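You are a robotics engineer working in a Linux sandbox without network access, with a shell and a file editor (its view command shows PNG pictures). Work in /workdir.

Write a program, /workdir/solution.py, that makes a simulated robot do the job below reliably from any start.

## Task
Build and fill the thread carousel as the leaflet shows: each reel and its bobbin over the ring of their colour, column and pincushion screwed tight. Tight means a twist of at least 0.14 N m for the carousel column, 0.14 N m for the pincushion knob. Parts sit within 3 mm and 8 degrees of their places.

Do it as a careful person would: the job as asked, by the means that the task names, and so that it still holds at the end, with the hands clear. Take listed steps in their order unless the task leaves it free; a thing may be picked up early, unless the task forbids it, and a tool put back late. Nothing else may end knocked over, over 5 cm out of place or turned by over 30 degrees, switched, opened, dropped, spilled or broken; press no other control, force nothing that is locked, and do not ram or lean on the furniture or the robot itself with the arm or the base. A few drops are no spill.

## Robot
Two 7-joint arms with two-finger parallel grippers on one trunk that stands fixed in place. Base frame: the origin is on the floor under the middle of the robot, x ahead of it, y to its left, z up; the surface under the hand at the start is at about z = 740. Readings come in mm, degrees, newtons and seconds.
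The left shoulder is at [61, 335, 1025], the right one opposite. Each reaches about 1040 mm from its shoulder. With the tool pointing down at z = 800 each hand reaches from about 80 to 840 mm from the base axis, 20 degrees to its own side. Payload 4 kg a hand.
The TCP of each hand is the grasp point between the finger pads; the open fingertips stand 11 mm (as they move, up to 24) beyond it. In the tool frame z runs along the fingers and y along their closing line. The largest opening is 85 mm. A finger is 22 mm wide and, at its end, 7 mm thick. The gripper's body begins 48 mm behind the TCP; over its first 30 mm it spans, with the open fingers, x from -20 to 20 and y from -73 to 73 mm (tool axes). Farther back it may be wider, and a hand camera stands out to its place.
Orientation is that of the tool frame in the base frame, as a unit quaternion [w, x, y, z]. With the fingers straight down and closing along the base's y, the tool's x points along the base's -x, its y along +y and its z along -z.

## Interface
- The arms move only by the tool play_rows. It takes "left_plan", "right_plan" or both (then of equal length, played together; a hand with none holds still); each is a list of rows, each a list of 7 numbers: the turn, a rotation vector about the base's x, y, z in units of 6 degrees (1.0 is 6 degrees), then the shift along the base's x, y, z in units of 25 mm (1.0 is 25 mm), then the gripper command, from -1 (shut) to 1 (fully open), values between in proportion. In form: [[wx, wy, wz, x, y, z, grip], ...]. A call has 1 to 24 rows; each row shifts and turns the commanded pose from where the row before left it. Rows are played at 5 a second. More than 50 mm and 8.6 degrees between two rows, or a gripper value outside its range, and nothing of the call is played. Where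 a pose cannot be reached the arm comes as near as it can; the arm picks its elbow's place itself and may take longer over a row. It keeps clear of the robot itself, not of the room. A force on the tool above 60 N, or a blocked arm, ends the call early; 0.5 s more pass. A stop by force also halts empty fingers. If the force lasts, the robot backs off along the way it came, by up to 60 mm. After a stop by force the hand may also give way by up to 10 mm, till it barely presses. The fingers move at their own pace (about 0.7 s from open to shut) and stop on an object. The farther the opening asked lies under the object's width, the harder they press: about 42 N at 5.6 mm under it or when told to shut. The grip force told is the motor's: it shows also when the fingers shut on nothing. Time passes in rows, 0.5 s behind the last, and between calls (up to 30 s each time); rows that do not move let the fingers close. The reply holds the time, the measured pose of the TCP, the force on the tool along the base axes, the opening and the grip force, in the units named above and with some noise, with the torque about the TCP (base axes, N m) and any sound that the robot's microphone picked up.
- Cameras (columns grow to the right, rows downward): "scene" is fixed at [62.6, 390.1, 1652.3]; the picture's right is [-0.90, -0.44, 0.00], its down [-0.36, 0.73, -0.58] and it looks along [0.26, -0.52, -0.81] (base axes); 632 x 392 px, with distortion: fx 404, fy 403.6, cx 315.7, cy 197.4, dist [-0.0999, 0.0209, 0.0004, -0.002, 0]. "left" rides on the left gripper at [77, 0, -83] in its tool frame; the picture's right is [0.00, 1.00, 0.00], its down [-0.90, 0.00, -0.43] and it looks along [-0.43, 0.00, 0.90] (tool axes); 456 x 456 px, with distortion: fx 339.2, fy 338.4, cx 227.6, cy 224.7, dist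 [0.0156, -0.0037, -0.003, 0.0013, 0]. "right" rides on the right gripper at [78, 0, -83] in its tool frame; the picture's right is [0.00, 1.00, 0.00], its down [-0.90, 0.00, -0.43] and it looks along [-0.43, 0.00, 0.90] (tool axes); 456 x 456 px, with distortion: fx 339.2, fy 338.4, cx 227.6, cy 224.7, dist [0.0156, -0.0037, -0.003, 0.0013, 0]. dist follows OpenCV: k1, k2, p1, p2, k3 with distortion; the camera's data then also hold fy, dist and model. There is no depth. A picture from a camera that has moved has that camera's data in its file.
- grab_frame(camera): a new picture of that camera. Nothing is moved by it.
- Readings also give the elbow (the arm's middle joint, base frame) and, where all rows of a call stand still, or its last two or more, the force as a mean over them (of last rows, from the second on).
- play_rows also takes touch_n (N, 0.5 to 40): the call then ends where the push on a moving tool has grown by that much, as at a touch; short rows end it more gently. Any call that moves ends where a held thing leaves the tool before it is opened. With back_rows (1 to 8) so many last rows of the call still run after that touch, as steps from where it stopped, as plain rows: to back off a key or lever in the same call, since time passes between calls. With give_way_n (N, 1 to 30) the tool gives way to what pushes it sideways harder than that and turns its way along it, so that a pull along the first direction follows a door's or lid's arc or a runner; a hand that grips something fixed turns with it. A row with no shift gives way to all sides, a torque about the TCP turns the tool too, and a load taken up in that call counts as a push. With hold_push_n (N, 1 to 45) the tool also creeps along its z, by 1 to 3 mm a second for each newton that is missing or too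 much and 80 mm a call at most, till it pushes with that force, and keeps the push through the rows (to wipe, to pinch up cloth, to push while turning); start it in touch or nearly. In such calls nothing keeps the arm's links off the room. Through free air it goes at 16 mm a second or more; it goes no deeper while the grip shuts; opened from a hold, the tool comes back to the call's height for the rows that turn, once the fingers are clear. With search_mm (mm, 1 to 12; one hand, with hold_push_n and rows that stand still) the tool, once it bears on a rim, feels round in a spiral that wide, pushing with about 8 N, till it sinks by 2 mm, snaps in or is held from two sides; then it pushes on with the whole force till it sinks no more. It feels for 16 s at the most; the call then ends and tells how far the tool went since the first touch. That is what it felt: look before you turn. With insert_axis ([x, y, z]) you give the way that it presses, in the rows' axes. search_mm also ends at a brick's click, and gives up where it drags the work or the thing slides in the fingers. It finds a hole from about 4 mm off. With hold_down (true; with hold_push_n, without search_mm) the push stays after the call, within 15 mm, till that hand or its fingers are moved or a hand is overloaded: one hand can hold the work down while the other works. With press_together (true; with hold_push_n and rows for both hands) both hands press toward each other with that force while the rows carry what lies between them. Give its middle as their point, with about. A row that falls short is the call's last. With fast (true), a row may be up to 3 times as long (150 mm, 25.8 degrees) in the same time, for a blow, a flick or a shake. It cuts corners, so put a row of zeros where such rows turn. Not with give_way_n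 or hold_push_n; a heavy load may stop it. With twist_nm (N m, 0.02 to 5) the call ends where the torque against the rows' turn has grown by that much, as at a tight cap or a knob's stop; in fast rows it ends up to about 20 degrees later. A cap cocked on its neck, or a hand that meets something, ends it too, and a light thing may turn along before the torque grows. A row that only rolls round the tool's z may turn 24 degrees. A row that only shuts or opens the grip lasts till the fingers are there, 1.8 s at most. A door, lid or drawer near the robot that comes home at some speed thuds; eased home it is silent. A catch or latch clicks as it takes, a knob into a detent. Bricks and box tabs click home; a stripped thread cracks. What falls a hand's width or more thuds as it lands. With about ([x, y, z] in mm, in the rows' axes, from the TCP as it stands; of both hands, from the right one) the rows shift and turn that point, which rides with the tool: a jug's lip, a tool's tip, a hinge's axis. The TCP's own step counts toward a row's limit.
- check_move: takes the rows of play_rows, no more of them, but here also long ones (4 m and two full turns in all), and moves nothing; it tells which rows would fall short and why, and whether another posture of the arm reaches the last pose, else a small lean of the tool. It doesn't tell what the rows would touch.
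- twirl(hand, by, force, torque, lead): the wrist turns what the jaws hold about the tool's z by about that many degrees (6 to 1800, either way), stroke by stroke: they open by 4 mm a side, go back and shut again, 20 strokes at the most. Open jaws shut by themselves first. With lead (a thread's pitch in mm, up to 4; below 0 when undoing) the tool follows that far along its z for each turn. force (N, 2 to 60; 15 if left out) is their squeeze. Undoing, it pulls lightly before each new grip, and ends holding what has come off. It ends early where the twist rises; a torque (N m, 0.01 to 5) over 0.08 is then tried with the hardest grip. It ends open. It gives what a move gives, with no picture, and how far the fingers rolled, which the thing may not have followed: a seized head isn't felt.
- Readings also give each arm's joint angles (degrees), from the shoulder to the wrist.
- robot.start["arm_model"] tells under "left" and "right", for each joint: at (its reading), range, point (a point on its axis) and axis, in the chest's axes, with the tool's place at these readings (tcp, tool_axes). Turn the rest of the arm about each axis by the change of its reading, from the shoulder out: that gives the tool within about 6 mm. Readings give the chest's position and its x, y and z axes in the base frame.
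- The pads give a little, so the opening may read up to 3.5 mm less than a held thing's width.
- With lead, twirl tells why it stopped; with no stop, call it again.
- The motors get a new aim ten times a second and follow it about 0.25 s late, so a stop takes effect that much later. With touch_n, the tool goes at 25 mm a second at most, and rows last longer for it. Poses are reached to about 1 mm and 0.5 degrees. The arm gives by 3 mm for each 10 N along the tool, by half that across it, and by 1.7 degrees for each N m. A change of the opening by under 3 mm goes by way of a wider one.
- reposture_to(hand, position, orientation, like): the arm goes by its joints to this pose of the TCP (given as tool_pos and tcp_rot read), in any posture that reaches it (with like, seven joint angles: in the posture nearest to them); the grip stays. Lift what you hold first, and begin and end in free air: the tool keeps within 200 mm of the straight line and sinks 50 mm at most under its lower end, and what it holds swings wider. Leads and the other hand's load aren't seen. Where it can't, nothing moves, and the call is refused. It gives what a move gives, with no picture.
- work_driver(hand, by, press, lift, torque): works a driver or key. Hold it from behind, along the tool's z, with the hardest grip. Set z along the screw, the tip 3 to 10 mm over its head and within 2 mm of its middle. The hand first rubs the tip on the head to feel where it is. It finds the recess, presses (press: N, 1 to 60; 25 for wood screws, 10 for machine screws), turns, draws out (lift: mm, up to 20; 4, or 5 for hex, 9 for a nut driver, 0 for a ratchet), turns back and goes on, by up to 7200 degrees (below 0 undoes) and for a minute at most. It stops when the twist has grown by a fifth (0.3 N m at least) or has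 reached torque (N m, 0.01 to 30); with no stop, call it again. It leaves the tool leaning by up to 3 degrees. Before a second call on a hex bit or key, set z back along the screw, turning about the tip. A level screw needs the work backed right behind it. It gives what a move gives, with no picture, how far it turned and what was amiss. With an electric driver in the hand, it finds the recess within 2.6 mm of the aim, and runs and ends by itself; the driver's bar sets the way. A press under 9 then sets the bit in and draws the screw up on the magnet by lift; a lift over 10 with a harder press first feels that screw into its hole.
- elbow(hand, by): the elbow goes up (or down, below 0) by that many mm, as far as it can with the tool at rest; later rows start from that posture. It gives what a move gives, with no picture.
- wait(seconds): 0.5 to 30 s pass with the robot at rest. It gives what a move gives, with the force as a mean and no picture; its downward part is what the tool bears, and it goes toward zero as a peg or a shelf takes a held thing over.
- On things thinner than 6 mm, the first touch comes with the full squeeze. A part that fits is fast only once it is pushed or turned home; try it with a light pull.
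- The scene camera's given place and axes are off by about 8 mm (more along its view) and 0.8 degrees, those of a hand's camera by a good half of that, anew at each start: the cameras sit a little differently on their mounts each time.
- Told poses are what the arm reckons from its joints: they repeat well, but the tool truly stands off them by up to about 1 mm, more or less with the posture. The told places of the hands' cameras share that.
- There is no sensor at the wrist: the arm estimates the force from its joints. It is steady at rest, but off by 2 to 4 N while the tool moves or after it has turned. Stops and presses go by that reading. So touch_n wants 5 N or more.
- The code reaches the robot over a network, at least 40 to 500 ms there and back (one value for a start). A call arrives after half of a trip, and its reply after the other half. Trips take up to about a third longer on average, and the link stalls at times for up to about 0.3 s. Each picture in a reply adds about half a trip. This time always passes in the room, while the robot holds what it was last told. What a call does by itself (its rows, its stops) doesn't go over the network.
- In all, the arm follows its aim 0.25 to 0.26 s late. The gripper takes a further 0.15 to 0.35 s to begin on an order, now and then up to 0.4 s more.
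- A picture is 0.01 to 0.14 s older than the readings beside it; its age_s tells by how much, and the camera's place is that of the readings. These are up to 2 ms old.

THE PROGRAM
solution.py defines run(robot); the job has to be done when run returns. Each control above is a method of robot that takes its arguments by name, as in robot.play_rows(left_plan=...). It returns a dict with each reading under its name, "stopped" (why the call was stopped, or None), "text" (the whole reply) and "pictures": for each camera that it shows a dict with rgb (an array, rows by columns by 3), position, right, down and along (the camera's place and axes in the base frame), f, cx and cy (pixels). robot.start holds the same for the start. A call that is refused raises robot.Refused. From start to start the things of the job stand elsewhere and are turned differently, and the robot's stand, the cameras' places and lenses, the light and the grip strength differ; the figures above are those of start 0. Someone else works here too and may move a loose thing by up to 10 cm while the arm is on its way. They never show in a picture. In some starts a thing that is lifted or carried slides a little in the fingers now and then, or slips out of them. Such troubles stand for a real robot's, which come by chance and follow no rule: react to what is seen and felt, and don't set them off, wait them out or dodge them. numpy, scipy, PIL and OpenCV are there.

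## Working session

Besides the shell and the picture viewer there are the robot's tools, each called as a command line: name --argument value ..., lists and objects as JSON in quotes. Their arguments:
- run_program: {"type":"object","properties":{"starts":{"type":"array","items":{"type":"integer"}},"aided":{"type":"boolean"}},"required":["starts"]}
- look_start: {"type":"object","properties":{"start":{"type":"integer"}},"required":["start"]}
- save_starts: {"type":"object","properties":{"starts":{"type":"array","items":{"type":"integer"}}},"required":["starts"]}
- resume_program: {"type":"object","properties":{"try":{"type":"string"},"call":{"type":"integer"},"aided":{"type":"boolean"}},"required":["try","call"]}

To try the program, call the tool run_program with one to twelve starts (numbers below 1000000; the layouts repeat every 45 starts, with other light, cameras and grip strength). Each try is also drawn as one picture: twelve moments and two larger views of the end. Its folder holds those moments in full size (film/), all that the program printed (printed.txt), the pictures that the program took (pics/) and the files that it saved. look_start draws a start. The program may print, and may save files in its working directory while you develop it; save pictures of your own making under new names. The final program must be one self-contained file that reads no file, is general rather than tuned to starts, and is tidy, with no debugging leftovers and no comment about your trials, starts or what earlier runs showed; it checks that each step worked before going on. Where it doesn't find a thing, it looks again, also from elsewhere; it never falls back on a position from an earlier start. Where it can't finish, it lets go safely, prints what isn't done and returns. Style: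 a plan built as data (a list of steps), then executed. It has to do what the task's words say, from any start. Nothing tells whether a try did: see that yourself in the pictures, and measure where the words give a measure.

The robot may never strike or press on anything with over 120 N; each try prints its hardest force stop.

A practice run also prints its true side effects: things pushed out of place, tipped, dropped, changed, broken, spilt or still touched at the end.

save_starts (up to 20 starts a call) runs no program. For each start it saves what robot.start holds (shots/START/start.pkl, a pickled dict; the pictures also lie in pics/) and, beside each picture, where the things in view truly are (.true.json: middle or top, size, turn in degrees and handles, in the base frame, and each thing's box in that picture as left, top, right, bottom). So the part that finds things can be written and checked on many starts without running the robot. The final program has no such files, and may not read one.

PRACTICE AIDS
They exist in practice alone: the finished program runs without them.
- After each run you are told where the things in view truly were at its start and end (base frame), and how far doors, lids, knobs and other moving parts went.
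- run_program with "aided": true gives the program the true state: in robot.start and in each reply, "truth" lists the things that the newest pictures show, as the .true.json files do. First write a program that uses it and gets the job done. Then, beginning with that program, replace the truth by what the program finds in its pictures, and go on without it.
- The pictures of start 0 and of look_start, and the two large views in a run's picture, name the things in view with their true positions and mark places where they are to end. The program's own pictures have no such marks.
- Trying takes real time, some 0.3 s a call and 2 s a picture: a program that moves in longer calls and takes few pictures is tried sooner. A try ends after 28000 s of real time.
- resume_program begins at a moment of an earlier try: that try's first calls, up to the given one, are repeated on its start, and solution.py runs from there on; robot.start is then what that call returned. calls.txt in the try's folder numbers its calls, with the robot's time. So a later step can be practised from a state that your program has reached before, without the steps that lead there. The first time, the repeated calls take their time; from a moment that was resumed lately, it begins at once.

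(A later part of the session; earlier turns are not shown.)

```bash
cd /workdir && wc -l src/*.py solution.py && cat tmp/mk.py && cat tmp/hooks.py
```

```text
   285 src/a_shapes.py
   350 src/b_vision.py
   208 src/c_bench.py
   155 src/d_arm.py
   181 src/e_planner.py
   454 src/f_job.py
  1722 solution.py
  3355 total
"""mk.py [final] | [state.pk|-] [stop step] [extra.py]"""
import sys,glob,zlib,base64
s=''.join(open(f).read() for f in sorted(glob.glob('/workdir/src/[a-z]_*.py')))
a=sys.argv[1:]+['-']*3
if a[0]!='final':
    s+=open('/workdir/tmp/hooks.py').read()
    s+='RESUME = '+('None' if a[0]=='-' else 'pickle.loads(zlib.decompress(base64.b64decode(%r)))'%base64.b64encode(zlib.compress(open(a[0],'rb').read())))+'\n'
    s+='STOP = %r\n'%(None if a[1]=='-' else a[1])
    if a[2]!='-': s+=open(a[2]).read()
open('/workdir/solution.py','w').write(s); compile(s,'s','exec')


# ======== development hooks
import pickle, time, traceback, re, base64, zlib
np.set_printoptions(suppress=True, linewidth=200, precision=1)
_LOG = open('log.txt', 'w')
def log(*a): print(*a, file=_LOG, flush=True)
def _f(x):
    if isinstance(x, Thing): return f'<{x} {x.t} tilt {x.tilt:.1f} s {x.score:.2f}>'
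    if isinstance(x, Transfer): return f'[{x.arm.hand} cost {x.cost:.1f} pick {x.pick.pose} {x.pick.cost:.1f} place {x.place.pose} {x.place.cost:.1f}]'
    if isinstance(x, Step): return x.name
    if isinstance(x, Arm): return x.hand
    if isinstance(x, View): return f'v{x.n}'
    if isinstance(x, (list, tuple)): return '(' + ', '.join(map(_f, x)) + ')'
    return str(x)
class _Spy:
    def __init__(s, r): s.r = r; s.start = r.start; s.Refused = r.Refused; s.n = 0; s.job = None; s.t = 0
    def __getattr__(s, name):
        def call(**kw):
            r = getattr(s.r, name)(**kw); s.n += 1
            h = kw.get('hand') or kw.get('camera') or ('left' if 'left_plan' in kw else 'right')
            opt = {k: v for k, v in kw.items() if 'plan' not in k and k not in ('hand', 'like', 'orientation', 'position')}
            extra = [x for x in r['text'].split('\n') if not x.startswith(('left_', 'right_', 'chest', 'time_s', 'truth', 'every row', 'stopped')) and 'allow a turn' not in x]
            if name == 'grab_frame':
                s.pic = r['pictures'][h]; s.truth = r.get('truth'); return r
            if name == 'check_move':
                if extra: log('    #%d check' % s.n, extra)
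                return r
            s.t = r['time_s']
            log('    #%d %.0fs %s %s %s n%d' % (s.n, r['time_s'], name[:5], h[0], opt or '', len(kw.get(h + '_plan', []))), r[h + '_tool_pos'], 'F', r[h + '_force'], 'Tz', r[h + '_ft_torque'][2], 'g', r[h + '_finger_gap'], r[h + '_grasp_force'], (r['stopped'] or '').replace('the force on the tool changed by as much as was asked','TOUCH')[:110].split('; the comm')[0], extra or '')
            return r
        return call
def _state(job):
    b = job.bench; T = b.things
    return dict(mats=[(t.kind, t.colour, t.R, t.t) for t in b.mats], things=[(t.kind, t.colour, t.R, t.t) for t in T], leaflet=b.leaflet,
                foreign=b.foreign, mounds=b.mounds.round().astype(np.int16), mounted={k: T.index(t) for k, t in job.mounted.items() if t in T},
                cams=[a.camera for a in job.arms], loads=[a.load and (a.load.kind, a.load.colour, a.load.R, a.load.t) for a in job.arms])
def _restore(job, d):
    b = job.bench; b.mats = [Thing(*t) for t in d['mats']]; b.things = [Thing(*t) for t in d['things']]; b.leaflet = d['leaflet']
    b.foreign = d['foreign']; b.mounds = d['mounds'] * 1.0; job.mounted = {k: b.things[i] for k, i in d['mounted'].items()}
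    for a, c in zip(job.arms, d['cams']): a.camera = c
_look = Arm.look
def _look2(arm):
    v = _look(arm); spy = arm.robot; v.n = spy.n; st = _state(spy.job); st.pop('foreign'); st.pop('mounds')
    pickle.dump(dict(pictures={arm.hand: spy.pic}, truth=spy.truth or [], last={arm.hand + '_tool_pos': arm.t, arm.hand + '_finger_gap': arm.gap}, state=st), open(f'{spy.n}.pkl', 'wb'))
    return v
Arm.look = _look2
_follow = Arm.follow
def _follow2(arm, way):
    _follow(arm, way)
Arm.follow = _follow2
def _wrap(name, after=None, Job=Job):
    f = getattr(Job, name)
    def g(job, *a, **k):
        t0 = time.process_time()
        try: r = f(job, *a, **k)
        except Exception as e:
            log('  !', name, _f(a), repr(e)); raise
        log('  ' + name, _f(a), '->', _f(r), after(job, *a) if after else '', 'cpu %.1f' % (time.process_time() - t0)); return r
    setattr(Job, name, g)
for _n in ('choose', 'update', 'is_seated', 'search', 'screw', 'recover', 'review', 'find_carousel'): _wrap(_n)
_wrap('grip', lambda j, t, tr: _f(tr.arm.load))
_wrap('check_load', lambda a, v: _f(a.load) + str(a.load.axis * 57.3), Arm)
_wrap('follow_carousel', lambda j, v, s, *c: _f(j.mounted[s.base]) + str(j.mounted[s.base].axis[:2] * 57.3) + ' spin %.1f' % bearing(j.mounted.get('large tier', j.mounted['foot']).R[:, 0]))
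_wrap('insert', lambda j, a, s: 'off %s' % (a.carried.t - j.seat(s).t))
_carry = Job.carry_out
def _carry2(job, step, thing):
    if step.name in job.mounted and RESUME and step.name in RESUME['mounted']: return True
    if STOP and step.name == STOP: raise SystemExit
    log(f'== {step.name} after call {job.robot.n} at {job.robot.t:.0f}s'); pickle.dump(_state(job), open(f'state_{job.robot.n}.pk', 'wb'))
    return _carry(job, step, thing)
Job.carry_out = _carry2
_survey = Job.survey
def _survey2(job):
    job.robot.job = job
    if RESUME:
        _restore(job, RESUME)
        for a in job.arms: a.opening = WIDE if a.gap > 84 else a.gap
    else: _survey(job)
    for t in job.bench.things: log(_f(t))
Job.survey = _survey2
_run = run
def run(robot):
    try: _run(_Spy(robot))
    except SystemExit: pass
    except Exception:
        log(traceback.format_exc()); print(traceback.format_exc()[-300:])
```

```bash
cd /workdir && cat src/a_shapes.py && cat src/f_job.py
```

```text
"""Build and fill the thread carousel. Lengths are in mm, angles in degrees, forces in N."""
import contextlib
import functools
import itertools
from collections import namedtuple

import cv2
import numpy as np
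from scipy.spatial.distance import cdist
from scipy.spatial.transform import Rotation

TABLE = 740.0
MAT = 9.0
COLOURS = ("green", "blue", "red", "yellow")  # the rings, anticlockwise from above
RING_RADIUS = 62.0
STUD_RADIUS = 32.0
UP = np.array([0.0, 0.0, 1.0])


class Mishap(Exception):
    """Something did not go as planned."""


# ---------------------------------------------------------------- geometry

def norm(v):
    return np.sqrt(np.einsum("...i,...i", v, v))


def unit(v):
    return v / np.maximum(norm(v), 1e-9)[..., None]


def turn(vector):
    return Rotation.from_rotvec(vector, degrees=True).as_matrix()


def turn_of(matrix):
    return Rotation.from_matrix(matrix).as_rotvec(degrees=True)


def toward(angle):
    return np.stack([np.cos(np.radians(angle)), np.sin(np.radians(angle)), np.zeros(np.shape(angle))], -1)


def bearing(v):
    return np.degrees(np.arctan2(v[..., 1], v[..., 0]))


def wrap(angle, period=360):
    return (angle + period / 2) % period - period / 2


def angle_between(a, b):
    return np.degrees(np.arccos(np.clip((unit(a) * unit(b)).sum(-1), -1, 1)))


def aligning(a, b):
    """The least turn that takes one direction to another."""
    return turn(unit(np.cross(a, b)) * angle_between(a, b))


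def tilted(direction, tilt):
    """The turn that tips the vertical toward a compass direction."""
    return turn(tilt * toward(direction + 90))


def ramp(value, zero, one):
    return np.clip((value - zero) / (one - zero), 0, 1)


def grid(*axes):
    return np.stack(np.meshgrid(*axes, indexing="ij"), -1).reshape(-1, len(axes))


# ---------------------------------------------------------------- the parts' shapes

class Lathe:
    """A turned body. Each profile point is (radius, height, colour of the face that follows)."""

    def __init__(self, profile, at=(0, 0, 0)):
        self.at = np.array(at, float)
        self.rz = np.array([p[:2] for p in profile], float)
        self.step = np.roll(self.rz, -1, 0) - self.rz
        self.normal = unit(self.step[:, ::-1] * [1, -1])
        paint = [p[2] for p in profile]
        self.sharp = np.array([paint[i] != paint[i - 1] or self.normal[i] @ self.normal[i - 1] < 0.6
                               for i in range(len(paint))])
        self.low = np.array([0, self.rz[:, 1].min() - 10])
        self.high = self.rz.max(0) + 10
        cells = grid(*(np.arange(a, b + 0.4, 0.25) for a, b in zip(self.low, self.high)))
        mirrored = np.vstack([self.rz, self.rz[::-1] * [-1, 1]]).astype(np.float32)
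        depth = [-cv2.pointPolygonTest(mirrored, (r + 0.01, z), True) for r, z in cells.tolist()]
        self.field = np.array(depth, np.float32).reshape(len(np.unique(cells[:, 0])), -1)
        area = (2 * self.rz[:, 0] + self.step[:, 0]) * norm(self.step) * np.pi
        count = int(np.clip(area.sum() / 12, 12, 260))
        spread = (np.arange(count) + 0.5) / count * area.sum()
        face = np.searchsorted(np.cumsum(area), spread)
        share = (spread - np.cumsum(area)[face]) / area[face] + 1
        r, z = (self.rz[face] + share[:, None] * self.step[face]).T
        c, s = np.cos(np.arange(count) * 2.4), np.sin(np.arange(count) * 2.4)
        nr, nz = self.normal[face].T
        self.skin = (np.c_[r * c, r * s, z] + self.at, np.c_[nr * c, nr * s, nz] * area.sum() / count,
                     np.array(paint)[face])

    def distance(self, points):
        q = points - self.at
        rz = np.stack([np.hypot(q[..., 0], q[..., 1]), q[..., 2]], -1)
        near = np.clip(rz, self.low, self.high)
        cell = ((near - self.low) * 4 + 0.5).astype(int)
        return self.field[cell[..., 0], cell[..., 1]] + norm(rz - near)

    def edges(self, eye, spacing):
        """Points and directions of the creases and contours that face the eye."""
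        e = eye - self.at
        r, z = self.rz.T
        counts = np.where(r > 0, np.clip(2 * np.pi * r / spacing, 10, 120), 0).astype(int)
        i = np.repeat(np.arange(len(r)), counts)
        a = np.arange(len(i)) * 2 * np.pi / counts[i]
        c, s = np.cos(a), np.sin(a)
        before, after = (self.normal[j, 0] * (e[0] * c + e[1] * s - r[i]) + self.normal[j, 1] * (e[2] - z[i]) > 0
                         for j in (i - 1, i))
        shown = np.where(self.sharp[i], before | after, before ^ after)
        points, along = np.c_[r[i] * c, r[i] * s, z[i]][shown], np.c_[-s, c, 0 * a][shown]
        nr, nz = self.normal.T
        graze = (r - nz * (e[2] - z) / np.maximum(nr, 0.05)) / max(np.hypot(e[0], e[1]), 1e-6)
        counts = np.where((nr > 0.05) & (abs(graze) < 1), 2 * np.round(norm(self.step) / spacing), 0).astype(int)
        i = np.repeat(np.arange(len(r)), counts)
        k = np.arange(len(i))
        rr, zz = (self.rz[i] + ((k % counts[i] // 2 * 2 + 1) / counts[i])[:, None] * self.step[i]).T
        a = np.arctan2(e[1], e[0]) + np.arccos(graze[i]) * (-1) ** k
        c, s = np.cos(a), np.sin(a)
        return (np.vstack([points, np.c_[rr * c, rr * s, zz]]) + self.at,
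                np.vstack([along, np.c_[-nz[i] * c, -nz[i] * s, nr[i]]]))


class Block:
    """A box that stands on its frame's origin; only its top is looked for."""

    def __init__(self, size, paint):
        self.half = np.array(size) / 2
        self.low, self.high = np.array([0, -10]), np.array([norm(self.half[:2]), size[2]]) + 10
        self.at = np.zeros(3)
        top = grid(np.linspace(-0.8, 0.8, 7), np.linspace(-0.95, 0.95, 11), [2]) * self.half
        self.skin = (top, np.tile(UP, (len(top), 1)), np.array([paint] * len(top)))

    def distance(self, points):
        out = abs(points - self.half * UP) - self.half
        return norm(np.maximum(out, 0)) + np.minimum(out.max(-1), 0)

    def edges(self, eye, spacing):
        x, y = (np.linspace(-1, 1, int(np.clip(2 * h / spacing, 4, 50))) for h in self.half[:2])
        points = np.vstack([grid(x, [-1, 1], [2]), grid([-1, 1], y, [2])]) * self.half
        return points, np.repeat(np.eye(3)[:2], [2 * len(x), 2 * len(y)], 0)


class Shape:
    """A main body, with details (rings, dots, studs) that repeat every `period` degrees.

    `tilts` are the ways it may come to rest; `grip` is the width at which the fingers take it and the
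    stretch of its axis along which they may.
    """

    def __init__(self, body, paint, tilts=(0,), grip=None, details=(), period=0, reversible=False):
        self.bodies = [body, *details]
        self.paint, self.tilts, self.grip = paint, tilts, grip
        self.period, self.reversible = period, reversible
        self.radius, self.height = body.high - 10


def make_shapes():
    foot = Lathe([(0, 0, None), (75, 0, None), (75, 12, "brown"), (66, 18.5, "brown"), (5, 20, None), (5, 55, None),
                  (4, 56, None), (4, 67, None), (3, 68, "steel"), (0, 68, None)])
    washer = Lathe([(5.3, 0, "white"), (16, 0, None), (16, 4.7, "white"), (5.3, 4.7, None)])
    large = Lathe([(5.4, 0, "wood"), (82, 0, "wood"), (82, 14, "wood"), (16, 14, "wood"), (16, 29.5, "wood"),
                   (5.4, 29.5, None)])
    rings = []
    for k, colour in enumerate(COLOURS):
        rings.append(Lathe([(0, 13.5, None), (19.3, 14.1, colour), (11.9, 14.1, "wood"), (3.2, 14.1, None),
                            (0, 14.1, None)], RING_RADIUS * toward(90 * k)))
    column = Lathe([(0, 0, "brown"), (13.6, 0, "brown"), (13.6, 9, "brown"), (11.1, 15, "brown"),
                    (12.5, 39, "brown"), (11, 62, "brown"), (13.6, 68, "brown"), (13.6, 73, "brown"), (5, 73, None),
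                    (5, 106, None), (4, 107, None), (4, 117.5, None), (3, 118.5, "steel"), (0, 118.5, None)])
    peg = Lathe([(0, 0, "wood"), (2.1, 0, "wood"), (3, 1.5, "wood"), (3, 82.5, "wood"), (2.1, 84, "wood"),
                 (0, 84, "wood")])
    reel = Lathe([(3.6, 0, "wood"), (5.2, 0, "own"), (12.6, 0, "wood"), (15, 0.3, "wood"), (15, 2.9, "own"),
                  (14.3, 3.2, "own"), (14.3, 50.8, "own"), (15, 51.1, "wood"), (15, 53.7, "wood"),
                  (12.6, 54, "own"), (5.2, 54, "wood"), (3.6, 54, None)])
    bobbin = Lathe([(3.3, 0, "face"), (10.1, 0, "steel"), (10.1, 1, "own"), (10.1, 10.5, "steel"),
                    (10.1, 11.5, "face"), (3.3, 11.5, None)])
    dots = [Lathe([(0, 0, "own"), (2.2, 0, None), (2.2, 11.5, "own"), (0, 11.5, None)], 6.6 * toward(60 * k))
            for k in range(6)]
    small = Lathe([(5.3, 0, "wood"), (44, 0, "wood"), (44, 8, "wood"), (13, 8, "wood"), (13, 31.7, "wood"),
                   (5.3, 31.7, None)])
    studs = [Lathe([(0, 7, None), (6, 7, None), (6, 8.1, "wood"), (6, 21.5, "wood"), (4.6, 23, "wood"),
                    (0, 23, None)], STUD_RADIUS * toward(120 * k)) for k in range(3)]
    knob = Lathe([(0, 0, None), (13, 0, None), (20, 6, None), (20, 16.7, "red"), (20.6, 20.5, "red"),
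                  (19.6, 24.8, "red"), (17.4, 28.5, "red"), (12, 32.7, "red"), (6, 35, "red"), (0, 35.5, "red")])
    thimble = Lathe([(8, 0, "white"), (10, 0, "white"), (9.9, 3.2, "blue"), (9.8, 6.7, "white"),
                     (8.5, 21, "white"), (6.7, 24.5, "white"), (0, 24.5, None), (0, 22, None), (6.5, 21, None)])
    return {
        "mat": Shape(Block((300, 250, MAT), "teal"), "teal"),
        "rack": Shape(Block((28, 220, 16), "brown"), "brown"),
        "foot": Shape(foot, "brown"),
        "washer": Shape(washer, "white", (0, 24), (32, 0, 4.7), reversible=True),
        "large tier": Shape(large, "wood", (0,), (32, 16, 29.5), rings, 360),
        "column": Shape(column, "brown", (0, 90), (27, 62, 73)),
        "peg": Shape(peg, "wood", (0, 90), (6, 56, 83), reversible=True),
        "reel": Shape(reel, "own", (0, 15, 90), (30, 0, 54), reversible=True),
        "bobbin": Shape(bobbin, "own", (0, 37, 65, 90), (20, 0, 11.5), dots, 60, reversible=True),
        "small tier": Shape(small, "wood", (0, 10), (26, 10, 31.7), studs, 120),
        "knob": Shape(knob, "red", (0, 22, 90), (40, 6, 22)),
        "thimble": Shape(thimble, "white", (0, 30, 65, 94, 180), (19, 0, 21)),
    }


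SHAPES = make_shapes()


class Thing:
    """A shape at a pose: `t` is the middle of its underside, the third column of `R` its axis."""

    def __init__(self, kind, colour, R, t, score=0.0):
        self.kind, self.colour, self.shape = kind, colour, SHAPES[kind]
        self.R, self.t, self.score = R, np.array(t, float), score

    def __str__(self):
        return f"{self.colour} {self.kind}" if self.colour else self.kind

    @property
    def axis(self):
        return self.R[:, 2]

    @property
    def tilt(self):
        return angle_between(self.axis, UP)

    @property
    def middle(self):
        return self.point(self.shape.height / 2)

    @property
    def size(self):
        return np.hypot(self.shape.radius, self.shape.height / 2)

    def point(self, height):
        return self.t + height * self.axis

    def at(self, R, t, score=None):
        return Thing(self.kind, self.colour, R, t, self.score if score is None else score)

    def about_middle(self, R, middle):
        return self.at(R, middle - R[:, 2] * self.shape.height / 2)

    def placed_by(self, R, t):
        """This thing, given in a frame that has the axes R and the origin t."""
        return self.at(R @ self.R, t + R @ self.t)

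    def seen_from(self, R, t):
        return self.at(R.T @ self.R, (self.t - t) @ R)

    def take_pose(self, other):
        self.R, self.t, self.score = other.R, other.t, other.score

    def distance(self, points):
        local = (points - self.t) @ self.R
        solid = self.shape.bodies if self.kind == "small tier" else self.shape.bodies[:1]
        return np.min([body.distance(local) for body in solid], 0)


def fingertips(gap):
    """How far the fingertips stand beyond the TCP at an opening."""
    return np.interp(gap, [0, 10, 20, 30, 40, 60, 85], [24.1, 24.4, 24.3, 23.5, 22.5, 19.1, 11])


def gripper_boxes(gap):
    """Low and high corners, in tool axes, of the boxes that hold the fingers and the palm."""
    tip, y = fingertips(gap), gap / 2
    finger = np.array([[(-11, y, tip - 38), (11, y + 7, tip)],
                       [(-8, y + 7, tip - 45), (8, y + 13.5, tip - 6)],
                       [(-16, y - 1, tip - 60), (16, y + 17, tip - 37)],
                       [(-15, y + 17, tip - 60), (15, min(y + 38, 75), tip - 42)],
                       [(-20, min(y - 1, 12), -90), (20, 62 + 0.3 * y, tip - 60)]])
    other = np.sort(finger * [1, -1, 1], 1)
    return np.concatenate([finger, other, [[(-14, -25, -100), (14, 25, -47)]]])


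# ---------------------------------------------------------------- the job

TWIST = 0.25  # N m, for the column and the knob
PITCH = 1.5
ATTEMPTS = 10


class Step(namedtuple("Step", "kind label base seat entry twist", defaults=[0])):
    """Fit a part to its `base`: its underside ends at `seat`, in the base's frame, and meets it `entry` higher."""

    @property
    def name(self):
        return f"{self.label} {self.kind}".strip()

    @property
    def colour(self):
        return self.label if SHAPES[self.kind].paint == "own" else None


def make_plan():
    """The leaflet's steps, in their order. The foot stays where it stands."""
    return [Step("washer", "", "foot", 20 * UP, 48),
            Step("large tier", "", "foot", 24.6 * UP, 43.4),
            Step("column", "", "foot", 55 * UP, 13, TWIST),
            *(Step("peg", colour, "large tier", RING_RADIUS * toward(90 * k) + 3.4 * UP, 10.6)
              for k, colour in enumerate(COLOURS)),
            *(Step("reel", colour, f"{colour} peg", 10.6 * UP, 73.4) for colour in COLOURS),
            *(Step("bobbin", colour, f"{colour} peg", 64.6 * UP, 19.4) for colour in COLOURS),
            Step("small tier", "", "column", 73 * UP, 45.5),
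            Step("knob", "", "column", 106 * UP, 12.5, TWIST),
            *(Step("thimble", label, "small tier", (STUD_RADIUS + 0.7) * toward(120 * k) + 8 * UP, 15)
              for k, label in enumerate(("first", "second", "third")))]


def ready_pose(grasp):
    """The pose over a grasp in which the fingertips are well clear of the thing."""
    thing = grasp.thing
    top = (thing.shape.bodies[0].skin[0] @ thing.R[2]).max() + thing.t[2]
    return grasp.pose + (top + 22 - grasp.pose[2] - 24 * axes_of(grasp.pose)[2, 2]) * RISE


class Job:
    def __init__(self, robot):
        self.robot, self.bench = robot, Bench()
        self.arms = [Arm(robot, "right"), Arm(robot, "left")]
        self.troubles = (Mishap, robot.Refused)
        self.rows = [300, 450, 590]
        self.mounted = {}
        self.carousel_in_doubt = False

    # ------------------------------------------------------------ getting about

    @property
    def space(self):
        return Space(self.bench, self.bench.things)

    def travel(self, arm, pose):
        """Bring a hand to a pose through free air, with the other hand out of its way."""
< truncated lines 346-437 >
... of which must still show it."""
        others = self.bench.besides(thing)
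        slack = (3, 3, 0.02, 0.05, 0.05, 10) if thing.tilt < 0.5 else (3, 3, 0.5, 1, 1, 10)
        found = [track(thing, views, others, span, slack)]
        if thing.kind != "peg" or thing.tilt > 20:
            floors = self.bench.floors(thing.middle, thing.shape.radius + 8, thing)
            found.append(locate(thing, thing.middle, views, others, floors, span, keep=5))
        if norm((thing.t - self.seat(step).t)[:2]) < 20:
            found.append(self.threaded(thing, step, views))
        found = best_of(found)
        if found.score < SEEN or score(found, views[-1:], others) < SEEN - 0.1:
            self.bench.things.remove(thing)
            raise Mishap(f"the {thing} is not where it was")
        thing.take_pose(found)

    @property
    def disc(self):
        """The part by which the carousel's place and turn are best told."""
        return self.mounted.get("large tier", self.mounted["foot"])

    def move_carousel(self, found):
        centre, shift = self.disc.t, (found.t - self.disc.t) * [1, 1, 0]
        spin = turn(turn_of(found.R @ self.disc.R.T) * UP)
        for thing in self.mounted.values():
            R = spin if thing.kind in ("large tier", "peg", "reel", "bobbin") else np.eye(3)
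            thing.take_pose(thing.at(R @ thing.R, centre + shift + R @ (thing.t - centre)))

    def follow_carousel(self, views, step):
        """Bring the carousel, and above all the base of this step, up to date; tell whether that base shows."""
        found = track(self.disc, views, self.bench.besides(self.disc), 8, (4, 4, 0.2, 0.1, 0.1, 5))
        if found.score > SEEN:
            self.move_carousel(found)
        base = self.mounted[step.base]
        if base.kind not in ("foot", "large tier"):
            others = self.bench.besides(base)
            found = (best_lean(base, base.t, views, others) if base.kind == "peg" else
                     track(base, views, others, 3, (1, 1, 0.1, 0.3, 0.3, 8)))
            if found.score > SEEN:
                base.take_pose(found)
        return found.score > SEEN

    def insist_on_base(self, views, step):
        if not self.follow_carousel(views, step):
            self.carousel_in_doubt = True
            raise Mishap(f"the {step.base} is not where it was")

    def find_carousel(self):
        """Find the carousel anew, after it may have been shifted or spun."""
        views, others = self.look_round(self.disc.t, (-60, 60), 320), self.bench.besides(*self.mounted.values())
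        found = best_of(best_move(self.disc.at(self.disc.R, self.disc.t + shift), views, others,
                                  level_moves(20, 2), plain=True) for shift in level_moves(120, 40))
        found = refine(best_spin(found, views, others), views, others, (4, 4, 0.2, 0.1, 0.1, 5))
        if found.score < SEEN - 0.1:
            raise Mishap("the carousel is not to be found")
        self.move_carousel(found)
        if "small tier" in self.mounted:
            tier = self.mounted["small tier"]
            turns = (tier.at(turn(a * UP) @ tier.R, tier.t) for a in range(-60, 60, 4))
            tier.take_pose(best_of(best_move(trial, views, self.bench.besides(tier), level_moves(2, 1))
                                   for trial in turns))
        self.carousel_in_doubt = False

    # ------------------------------------------------------------ planning a step

    def seat(self, step):
        """The step's part as it should sit; the small tier with a stud toward the yellow ring."""
        base = self.mounted[step.base]
        spin = bearing(self.mounted["yellow peg"].t - base.t) if step.kind == "small tier" else 0
        return Thing(step.kind, step.colour, turn(spin * UP), base.t + base.R @ step.seat)

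    def over_seat(self, thing, step):
        """How far over its seat a thing stands; infinite unless it is upright and in line with the seat."""
        offset = thing.t - self.seat(step).t
        return offset[2] if norm(offset[:2]) < 3 and thing.tilt < 7 and offset[2] > -4 else np.inf

    def choose(self, thing, step, arm=None):
        """How to bring a thing straight to its seat, or else to a free spot from where that can be done."""
        arms = {a: 0 if arm in (a, None) else 4 for a in self.arms}
        max_lean = 0 if step.twist else 66 if step.kind == "peg" else 30

        def onward(source, arms):
            return best_transfer(self.bench, arms, source, [self.seat(step)], step.entry + 10, max_lean,
                                 step.kind == "small tier", thing)

        direct = onward(thing, arms)
        if direct and direct.cost < 25:
            return direct, True
        spots = free_spots(self.bench, thing)
        upright = [thing.at(np.eye(3), spot) for spot in spots if step.kind != "peg"]
        goals = [goal for goal in upright if onward(goal, dict.fromkeys(self.arms, 0))]
        staged = goals and best_transfer(self.bench, arms, thing, goals, 30, 74)
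        if direct and not (staged and staged.cost < direct.cost):
            return direct, True
        if not staged:
            lying = [pose for spot in spots[:4] for pose in rest_poses(thing, spot, [spot[2]], [90])
                     if abs(pose.axis[1]) > 0.95]
            staged = best_transfer(self.bench, arms, thing, lying, 30, 180)
        if not staged:
            raise Mishap(f"there is no way to take the {thing}")
        return staged, False

    def size_up(self, thing, step):
        """Look closely at a thing, till a hand stands ready over it with a way to take it that still holds."""
        transfer, direct = self.choose(thing, step)
        arm, views = None, []
        for _ in range(5):
            if transfer.arm is not arm:
                arm, compass = transfer.arm, transfer.pick.pose[5]
                if "tier" in step.kind:
                    mouth = self.seat(step).t + step.entry * UP
                    self.insist_on_base([self.look_at(arm, mouth, transfer.place.pose[5] + side, 160)
                                         for side in (60, 0)], step)
                compass += 70 if compass < bearing(thing.t - SHOULDERS[arm.hand]) else -70
                views = [self.look_at(arm, thing.middle, compass, 150 + thing.size)]
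            else:
                self.travel(arm, ready_pose(transfer.pick))
                views.append(arm.look())
            self.update(thing, step, views[-3:], 14 if len(views) == 1 else 5)
            transfer, direct = self.choose(thing, step, arm)
            if len(views) > 1 and transfer.arm is arm and norm(ready_pose(transfer.pick) - arm.pose) < 25:
                break
        return transfer, direct

    # ------------------------------------------------------------ handling things

    def grip(self, thing, transfer):
        arm, grasp = transfer.arm, transfer.pick
        width, ready = thing.shape.grip[0], ready_pose(grasp)
        if norm(ready - arm.pose) > 25:
            self.travel(arm, ready)
        arm.set_fingers(width + PLAY)
        arm.source = grasp
        arm.follow(line(arm.pose, ready - 14 * RISE, 8))
        if arm.feel_toward(grasp.pose, 7) and arm.t[2] - grasp.pose[2] > 2:
            raise Mishap(f"the fingers met something on the way to the {thing}")
        arm.set_fingers(width - 5.5)
        if not arm.holding or abs(arm.gap - width + 1) > 4:
            raise Mishap(f"the fingers missed the {thing}")
        load = grasp.thing.seen_from(arm.R, arm.t)
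        arm.load = load.about_middle(aligning(load.axis, load.axis * [1, 0, 1]) @ load.R, load.middle * [1, 0, 1])
        self.bench.things.remove(thing)

    def take_aim(self, transfer, step):
        """Hover over the seat; look at the held thing and, from two sides, at what it goes onto."""
        arm, seat, radius = transfer.arm, transfer.place.thing.t, transfer.place.thing.shape.radius
        blind = "tier" in step.kind
        hover = transfer.place.pose + (step.entry + 15 + (0 if blind else radius * 130 / (77 - radius))) * RISE
        turns = turn(np.array([[55], [-55], [35], [-35]]) * UP)
        aside = pose_of(turns @ axes_of(hover), seat + turns @ (hover[:3] - seat), arm.hand)
        costs = strain(aside, arm.hand) + shunned(arm, aside) + (aside[:, 5] - hover[5]) ** 2 / 1e4 + [0, 0, 1, 1]
        views = []
        for pose in [hover] if blind or costs.min() > 4 else [aside[costs.argmin()], hover]:
            self.travel(arm, within_reach(pose[None], arm.hand)[0])
            views.append(arm.look())
        arm.check_load(views[-1])
        for view in views:
            view.load = arm.load.placed_by(view.tool_R, view.tool_t)
        if not blind:
            self.insist_on_base(views, step)

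    def insert(self, arm, step):
        """Lower the held thing onto its base, feeling for the hole if need be; tell whether it went on."""
        base = self.mounted[step.base]
        seat, mouth = self.seat(step).t, base.t + base.R @ (step.seat + step.entry * UP)
        arm.follow(line(arm.pose, arm.pose_for(UP, mouth + 6 * UP), 10))
        if not arm.feel_toward(arm.pose_for(UP, mouth - 6 * UP), 6):
            arm.feel_toward(arm.pose_for(UP, seat - 2.5 * UP), 6)
        home = 8 if step.twist else 2.5
        for feeling in ({}, {"search_mm": 4}):
            if arm.carried.t[2] - seat[2] > home:
                arm.play(np.tile(arm.pose, (10, 1)), hold_push_n=8, insert_axis=[0, 0, -1], **feeling)
        return arm.carried.t[2] - seat[2] < np.clip(step.entry - 10, home + 1, 15)

    def fit(self, transfer, step):
        for _ in range(3):
            self.take_aim(transfer, step)
            if self.insert(transfer.arm, step):
                return
        raise Mishap(f"the {step.name} does not go on")

    def screw(self, arm, step):
        """Screw the held thing down; tell whether it took the twist."""
        for _ in range(4):
            reply = arm.read(self.robot.twirl(hand=arm.hand, by=1800, force=25, torque=step.twist, lead=PITCH))
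            if reply["stopped"]:
                return "torque asked for" in reply["stopped"]
        return False

    def set_down(self, transfer):
        arm, goal = transfer.arm, transfer.place.thing
        self.travel(arm, transfer.place.pose + 30 * RISE)
        arm.check_load(arm.look())
        arm.follow(line(arm.pose, arm.pose_for(goal.axis, goal.t + 10 * UP), 8))
        arm.feel_toward(arm.pose_for(goal.axis, goal.t - 4 * UP), 5)

    def let_go(self, arm, thing):
        thing.take_pose(arm.carried)
        self.bench.things.append(thing)
        arm.load = arm.source = None
        arm.set_fingers(thing.shape.grip[0] + PLAY)
        arm.play(within_reach(line(arm.pose, ready_pose(Grasp(0, arm.pose, thing)), 10), arm.hand))

    def is_seated(self, arm, thing, step):
        """Look whether a thing sits where it should."""
        views = [arm.look()]
        self.follow_carousel(views, step)
        found = self.threaded(thing, step, views)
        thing.take_pose(found)
        self.carousel_in_doubt = found.score < SEEN
        return found.score > SEEN and self.over_seat(found, step) < 2.5

    def recover(self, thing):
        """Put back what a hand still holds, and take the hands away."""
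        for arm in self.arms:
            if arm.source:
                arm.set_fingers(arm.opening)
                if arm.load and arm.holding:
                    self.put_back(arm, thing)
                else:
                    if arm.load:
                        thing.take_pose(arm.carried)
                    arm.load = arm.source = None
                    arm.set_fingers(max(arm.gap, thing.shape.grip[0]) + PLAY)
                    arm.play(within_reach(line(arm.pose, arm.pose + 40 * RISE, 10), arm.hand))
            self.park(arm)

    def put_back(self, arm, thing):
        try:
            self.travel(arm, ready_pose(arm.source))
            goal = arm.source.pose - 3 * RISE
        except self.troubles:
            goal = arm.pose + (TABLE - arm.t[2]) * RISE
        if not arm.holding:
            raise Mishap(f"the {thing} slipped out of the fingers")
        arm.feel_toward(goal, 6)
        self.let_go(arm, thing)

    # ------------------------------------------------------------ the steps

    def attempt(self, thing, step):
        """Bring a thing one move nearer to its seat; tell whether it sits there now."""
        if self.carousel_in_doubt:
            self.find_carousel()
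        if thing not in self.bench.things:
            self.search(thing, step)
        transfer, direct = self.size_up(thing, step)
        arm, height = transfer.arm, self.over_seat(thing, step)
        if height < 2.5 and not step.twist:
            return True
        self.grip(thing, transfer)
        if not (step.twist and height < 8):
            if arm.feel_toward(arm.pose + 20 * RISE, 14):
                raise Mishap(f"the {thing} does not come up")
            if not direct:
                self.set_down(transfer)
                self.let_go(arm, thing)
                return False
            self.fit(transfer, step)
        tight = not step.twist or self.screw(arm, step)
        self.let_go(arm, thing)
        return self.is_seated(arm, thing, step) and tight

    def carry_out(self, step, thing):
        troubled = False
        for _ in range(ATTEMPTS):
            try:
                if troubled:
                    self.recover(thing)
                troubled = False
                if self.attempt(thing, step):
                    self.mounted[step.name] = thing
                    return
            except self.troubles as trouble:
                print(f"{step.name}: {trouble}")
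                troubled = True
        self.recover(thing)
        raise Mishap(f"the {step.name} could not be fitted")

    def review(self, plan):
        """Look the carousel over; return the steps, with their things, whose parts do not show in their places."""
        views = self.look_round(self.disc.t + 80 * UP, (-100, 0, 100), 260)
        self.follow_carousel(views, plan[-1])
        outer = [(step, self.mounted[step.name]) for step in plan if step.kind in ("reel", "bobbin", "thimble")]
        return [(step, thing) for step, thing in outer
                if best_move(thing, views, self.bench.besides(thing), level_moves(2, 1)).score < SEEN]


def run(robot):
    job, plan = Job(robot), make_plan()
    try:
        job.survey()
        for step in plan:
            job.carry_out(step, job.part(step.kind, step.colour))
        for step, thing in job.review(plan):
            del job.mounted[step.name]
            job.carry_out(step, thing)
    except job.troubles as trouble:
        print(f"Stopped: {trouble}.")
    for arm in job.arms:
        with contextlib.suppress(*job.troubles):
            job.park(arm)
    missing = [step.name for step in plan if step.name not in job.mounted]
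    print("Not done: " + ", ".join(missing) if missing else "The carousel is built and filled.")
```

```bash
cd /workdir && sed -n 50,160p src/f_job.py
```

```text
        self.mounted = {}
        self.carousel_in_doubt = False

    # ------------------------------------------------------------ getting about

    @property
    def space(self):
        return Space(self.bench, self.bench.things)

    def travel(self, arm, pose):
        """Bring a hand to a pose through free air, with the other hand out of its way."""
        for other in self.arms:
            if other is not arm:
                self.park(other)
        way = route(self.space, arm, pose)
        if not arm.can_follow(way):
            arm.refused.append(pose)
            raise Mishap(f"the {arm.hand} arm cannot go to {pose[:3].round()}")
        arm.follow(way)

    def park(self, arm):
        if norm(arm.pose - arm.home) > 20:
            arm.play(route(self.space, arm, arm.home))
            arm.go_home()

    def look_at(self, arm, point, compass, distance):
        self.travel(arm, viewpoint(self.space, arm, point, compass, distance))
        arm.open_wide()
        return arm.look()

    def look_round(self, point, sides, distance):
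        """Views of a point from the nearer hand; `sides` count from the way in which that arm reaches out."""
        arm = min(self.arms, key=lambda a: abs(norm((point - SHOULDERS[a.hand])[:2]) - 400))
        return [self.look_at(arm, point, bearing(point - SHOULDERS[arm.hand]) + side, distance) for side in sides]

    # ------------------------------------------------------------ finding things

    def sweep(self, arm, rows):
        """Views from above of the arm's half of the table, with the camera over these rows."""
        views, columns = [], np.sign(arm.home[1]) * np.array([390, 130])
        arm.open_wide()
        for k, x in enumerate(rows):
            for y in columns[::(-1) ** k]:
                arm.play(line(arm.pose, np.array([x - 65, y, 977, 0, -8, 0]), 42))
                views.append(arm.look())
        return views

    def survey(self):
        """Calibrate the cameras and find all that stands on the table."""
        views = []
        for arm in self.arms:
            arm.go_home()
        for arm in self.arms:
            seen = self.sweep(arm, self.rows[:3])
            arm.camera = calibrate(seen)
            views += [arm.develop(view) for view in seen]
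            far = max((patch[:, 0].max() + 40 for patch in teal_patches(views)[:1]), default=0)
            if far > 620:
                self.rows[3:] = [min(far, 780)]
            views += self.sweep(arm, self.rows[3:])
            arm.play(line(arm.pose, arm.home, 42))
        self.bench = read_bench(views)
        self.mounted["foot"] = self.part("foot")
        if self.mounted["foot"] not in self.bench.things:
            self.search(self.mounted["foot"])

    def part(self, kind, colour=None):
        """A loose part of this kind, the nearest to the table's middle. It may yet have to be found."""
        unseen = Thing(kind, colour, np.eye(3), (450, 0, TABLE))
        loose = [t for t in self.bench.of_kind(kind, colour) if t not in self.mounted.values()]
        return min(loose, key=lambda t: norm(t.t - unseen.t), default=unseen)

    def search(self, thing, step=None):
        """Look for a thing round where it was last known to be, and then all over the table."""
        bench, spot = self.bench, np.r_[thing.middle[:2], TABLE + 15]
        views = self.look_round(spot, (-70, 70), 270)
        found = [thing.at(thing.R, thing.t, 0), *find_loose(bench, thing, views, Plan(views, TABLE + 16, bench.things))]
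        if step and best_of(found).score < SURE:
            found += find_fallen(bench, thing, views) + [self.threaded(thing, step, views)]
        if best_of(found).score < 0.72:
            views = []
            for arm in self.arms:
                self.park(arm)
            for arm in self.arms:
                views += self.sweep(arm, self.rows)
                arm.play(line(arm.pose, arm.home, 42))
            found += find_loose(bench, thing, views, Plan(views, TABLE + 16, bench.things))
        if best_of(found).score < SEEN:
            raise Mishap(f"the {thing} is not to be found")
        thing.take_pose(best_of(found))
        bench.things.append(thing)

    def threaded(self, thing, step, views):
        """The best match for a thing that is on its base, at any height."""
        seat, others = self.seat(step), self.bench.besides(thing)
        if thing.kind == "peg":
            return best_lean(seat, seat.t, views, others)
        moves = grid([-1, 0, 1], [-1, 0, 1], np.arange(0, step.entry + 2))
        trial = best_spin(best_move(seat, views, others, moves, plain=True), views, others)
        return refine(trial, views, others, (1, 1, 0.7, 1, 1, 5))

    def update(self, thing, step, views, span):
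        """Correct a thing's pose from close views, the last of which must still show it."""
        others = self.bench.besides(thing)
        slack = (3, 3, 0.02, 0.05, 0.05, 10) if thing.tilt < 0.5 else (3, 3, 0.5, 1, 1, 10)
        found = [track(thing, views, others, span, slack)]
        if thing.kind != "peg" or thing.tilt > 20:
            floors = self.bench.floors(thing.middle, thing.shape.radius + 8, thing)
            found.append(locate(thing, thing.middle, views, others, floors, span, keep=5))
        if norm((thing.t - self.seat(step).t)[:2]) < 20:
            found.append(self.threaded(thing, step, views))
```

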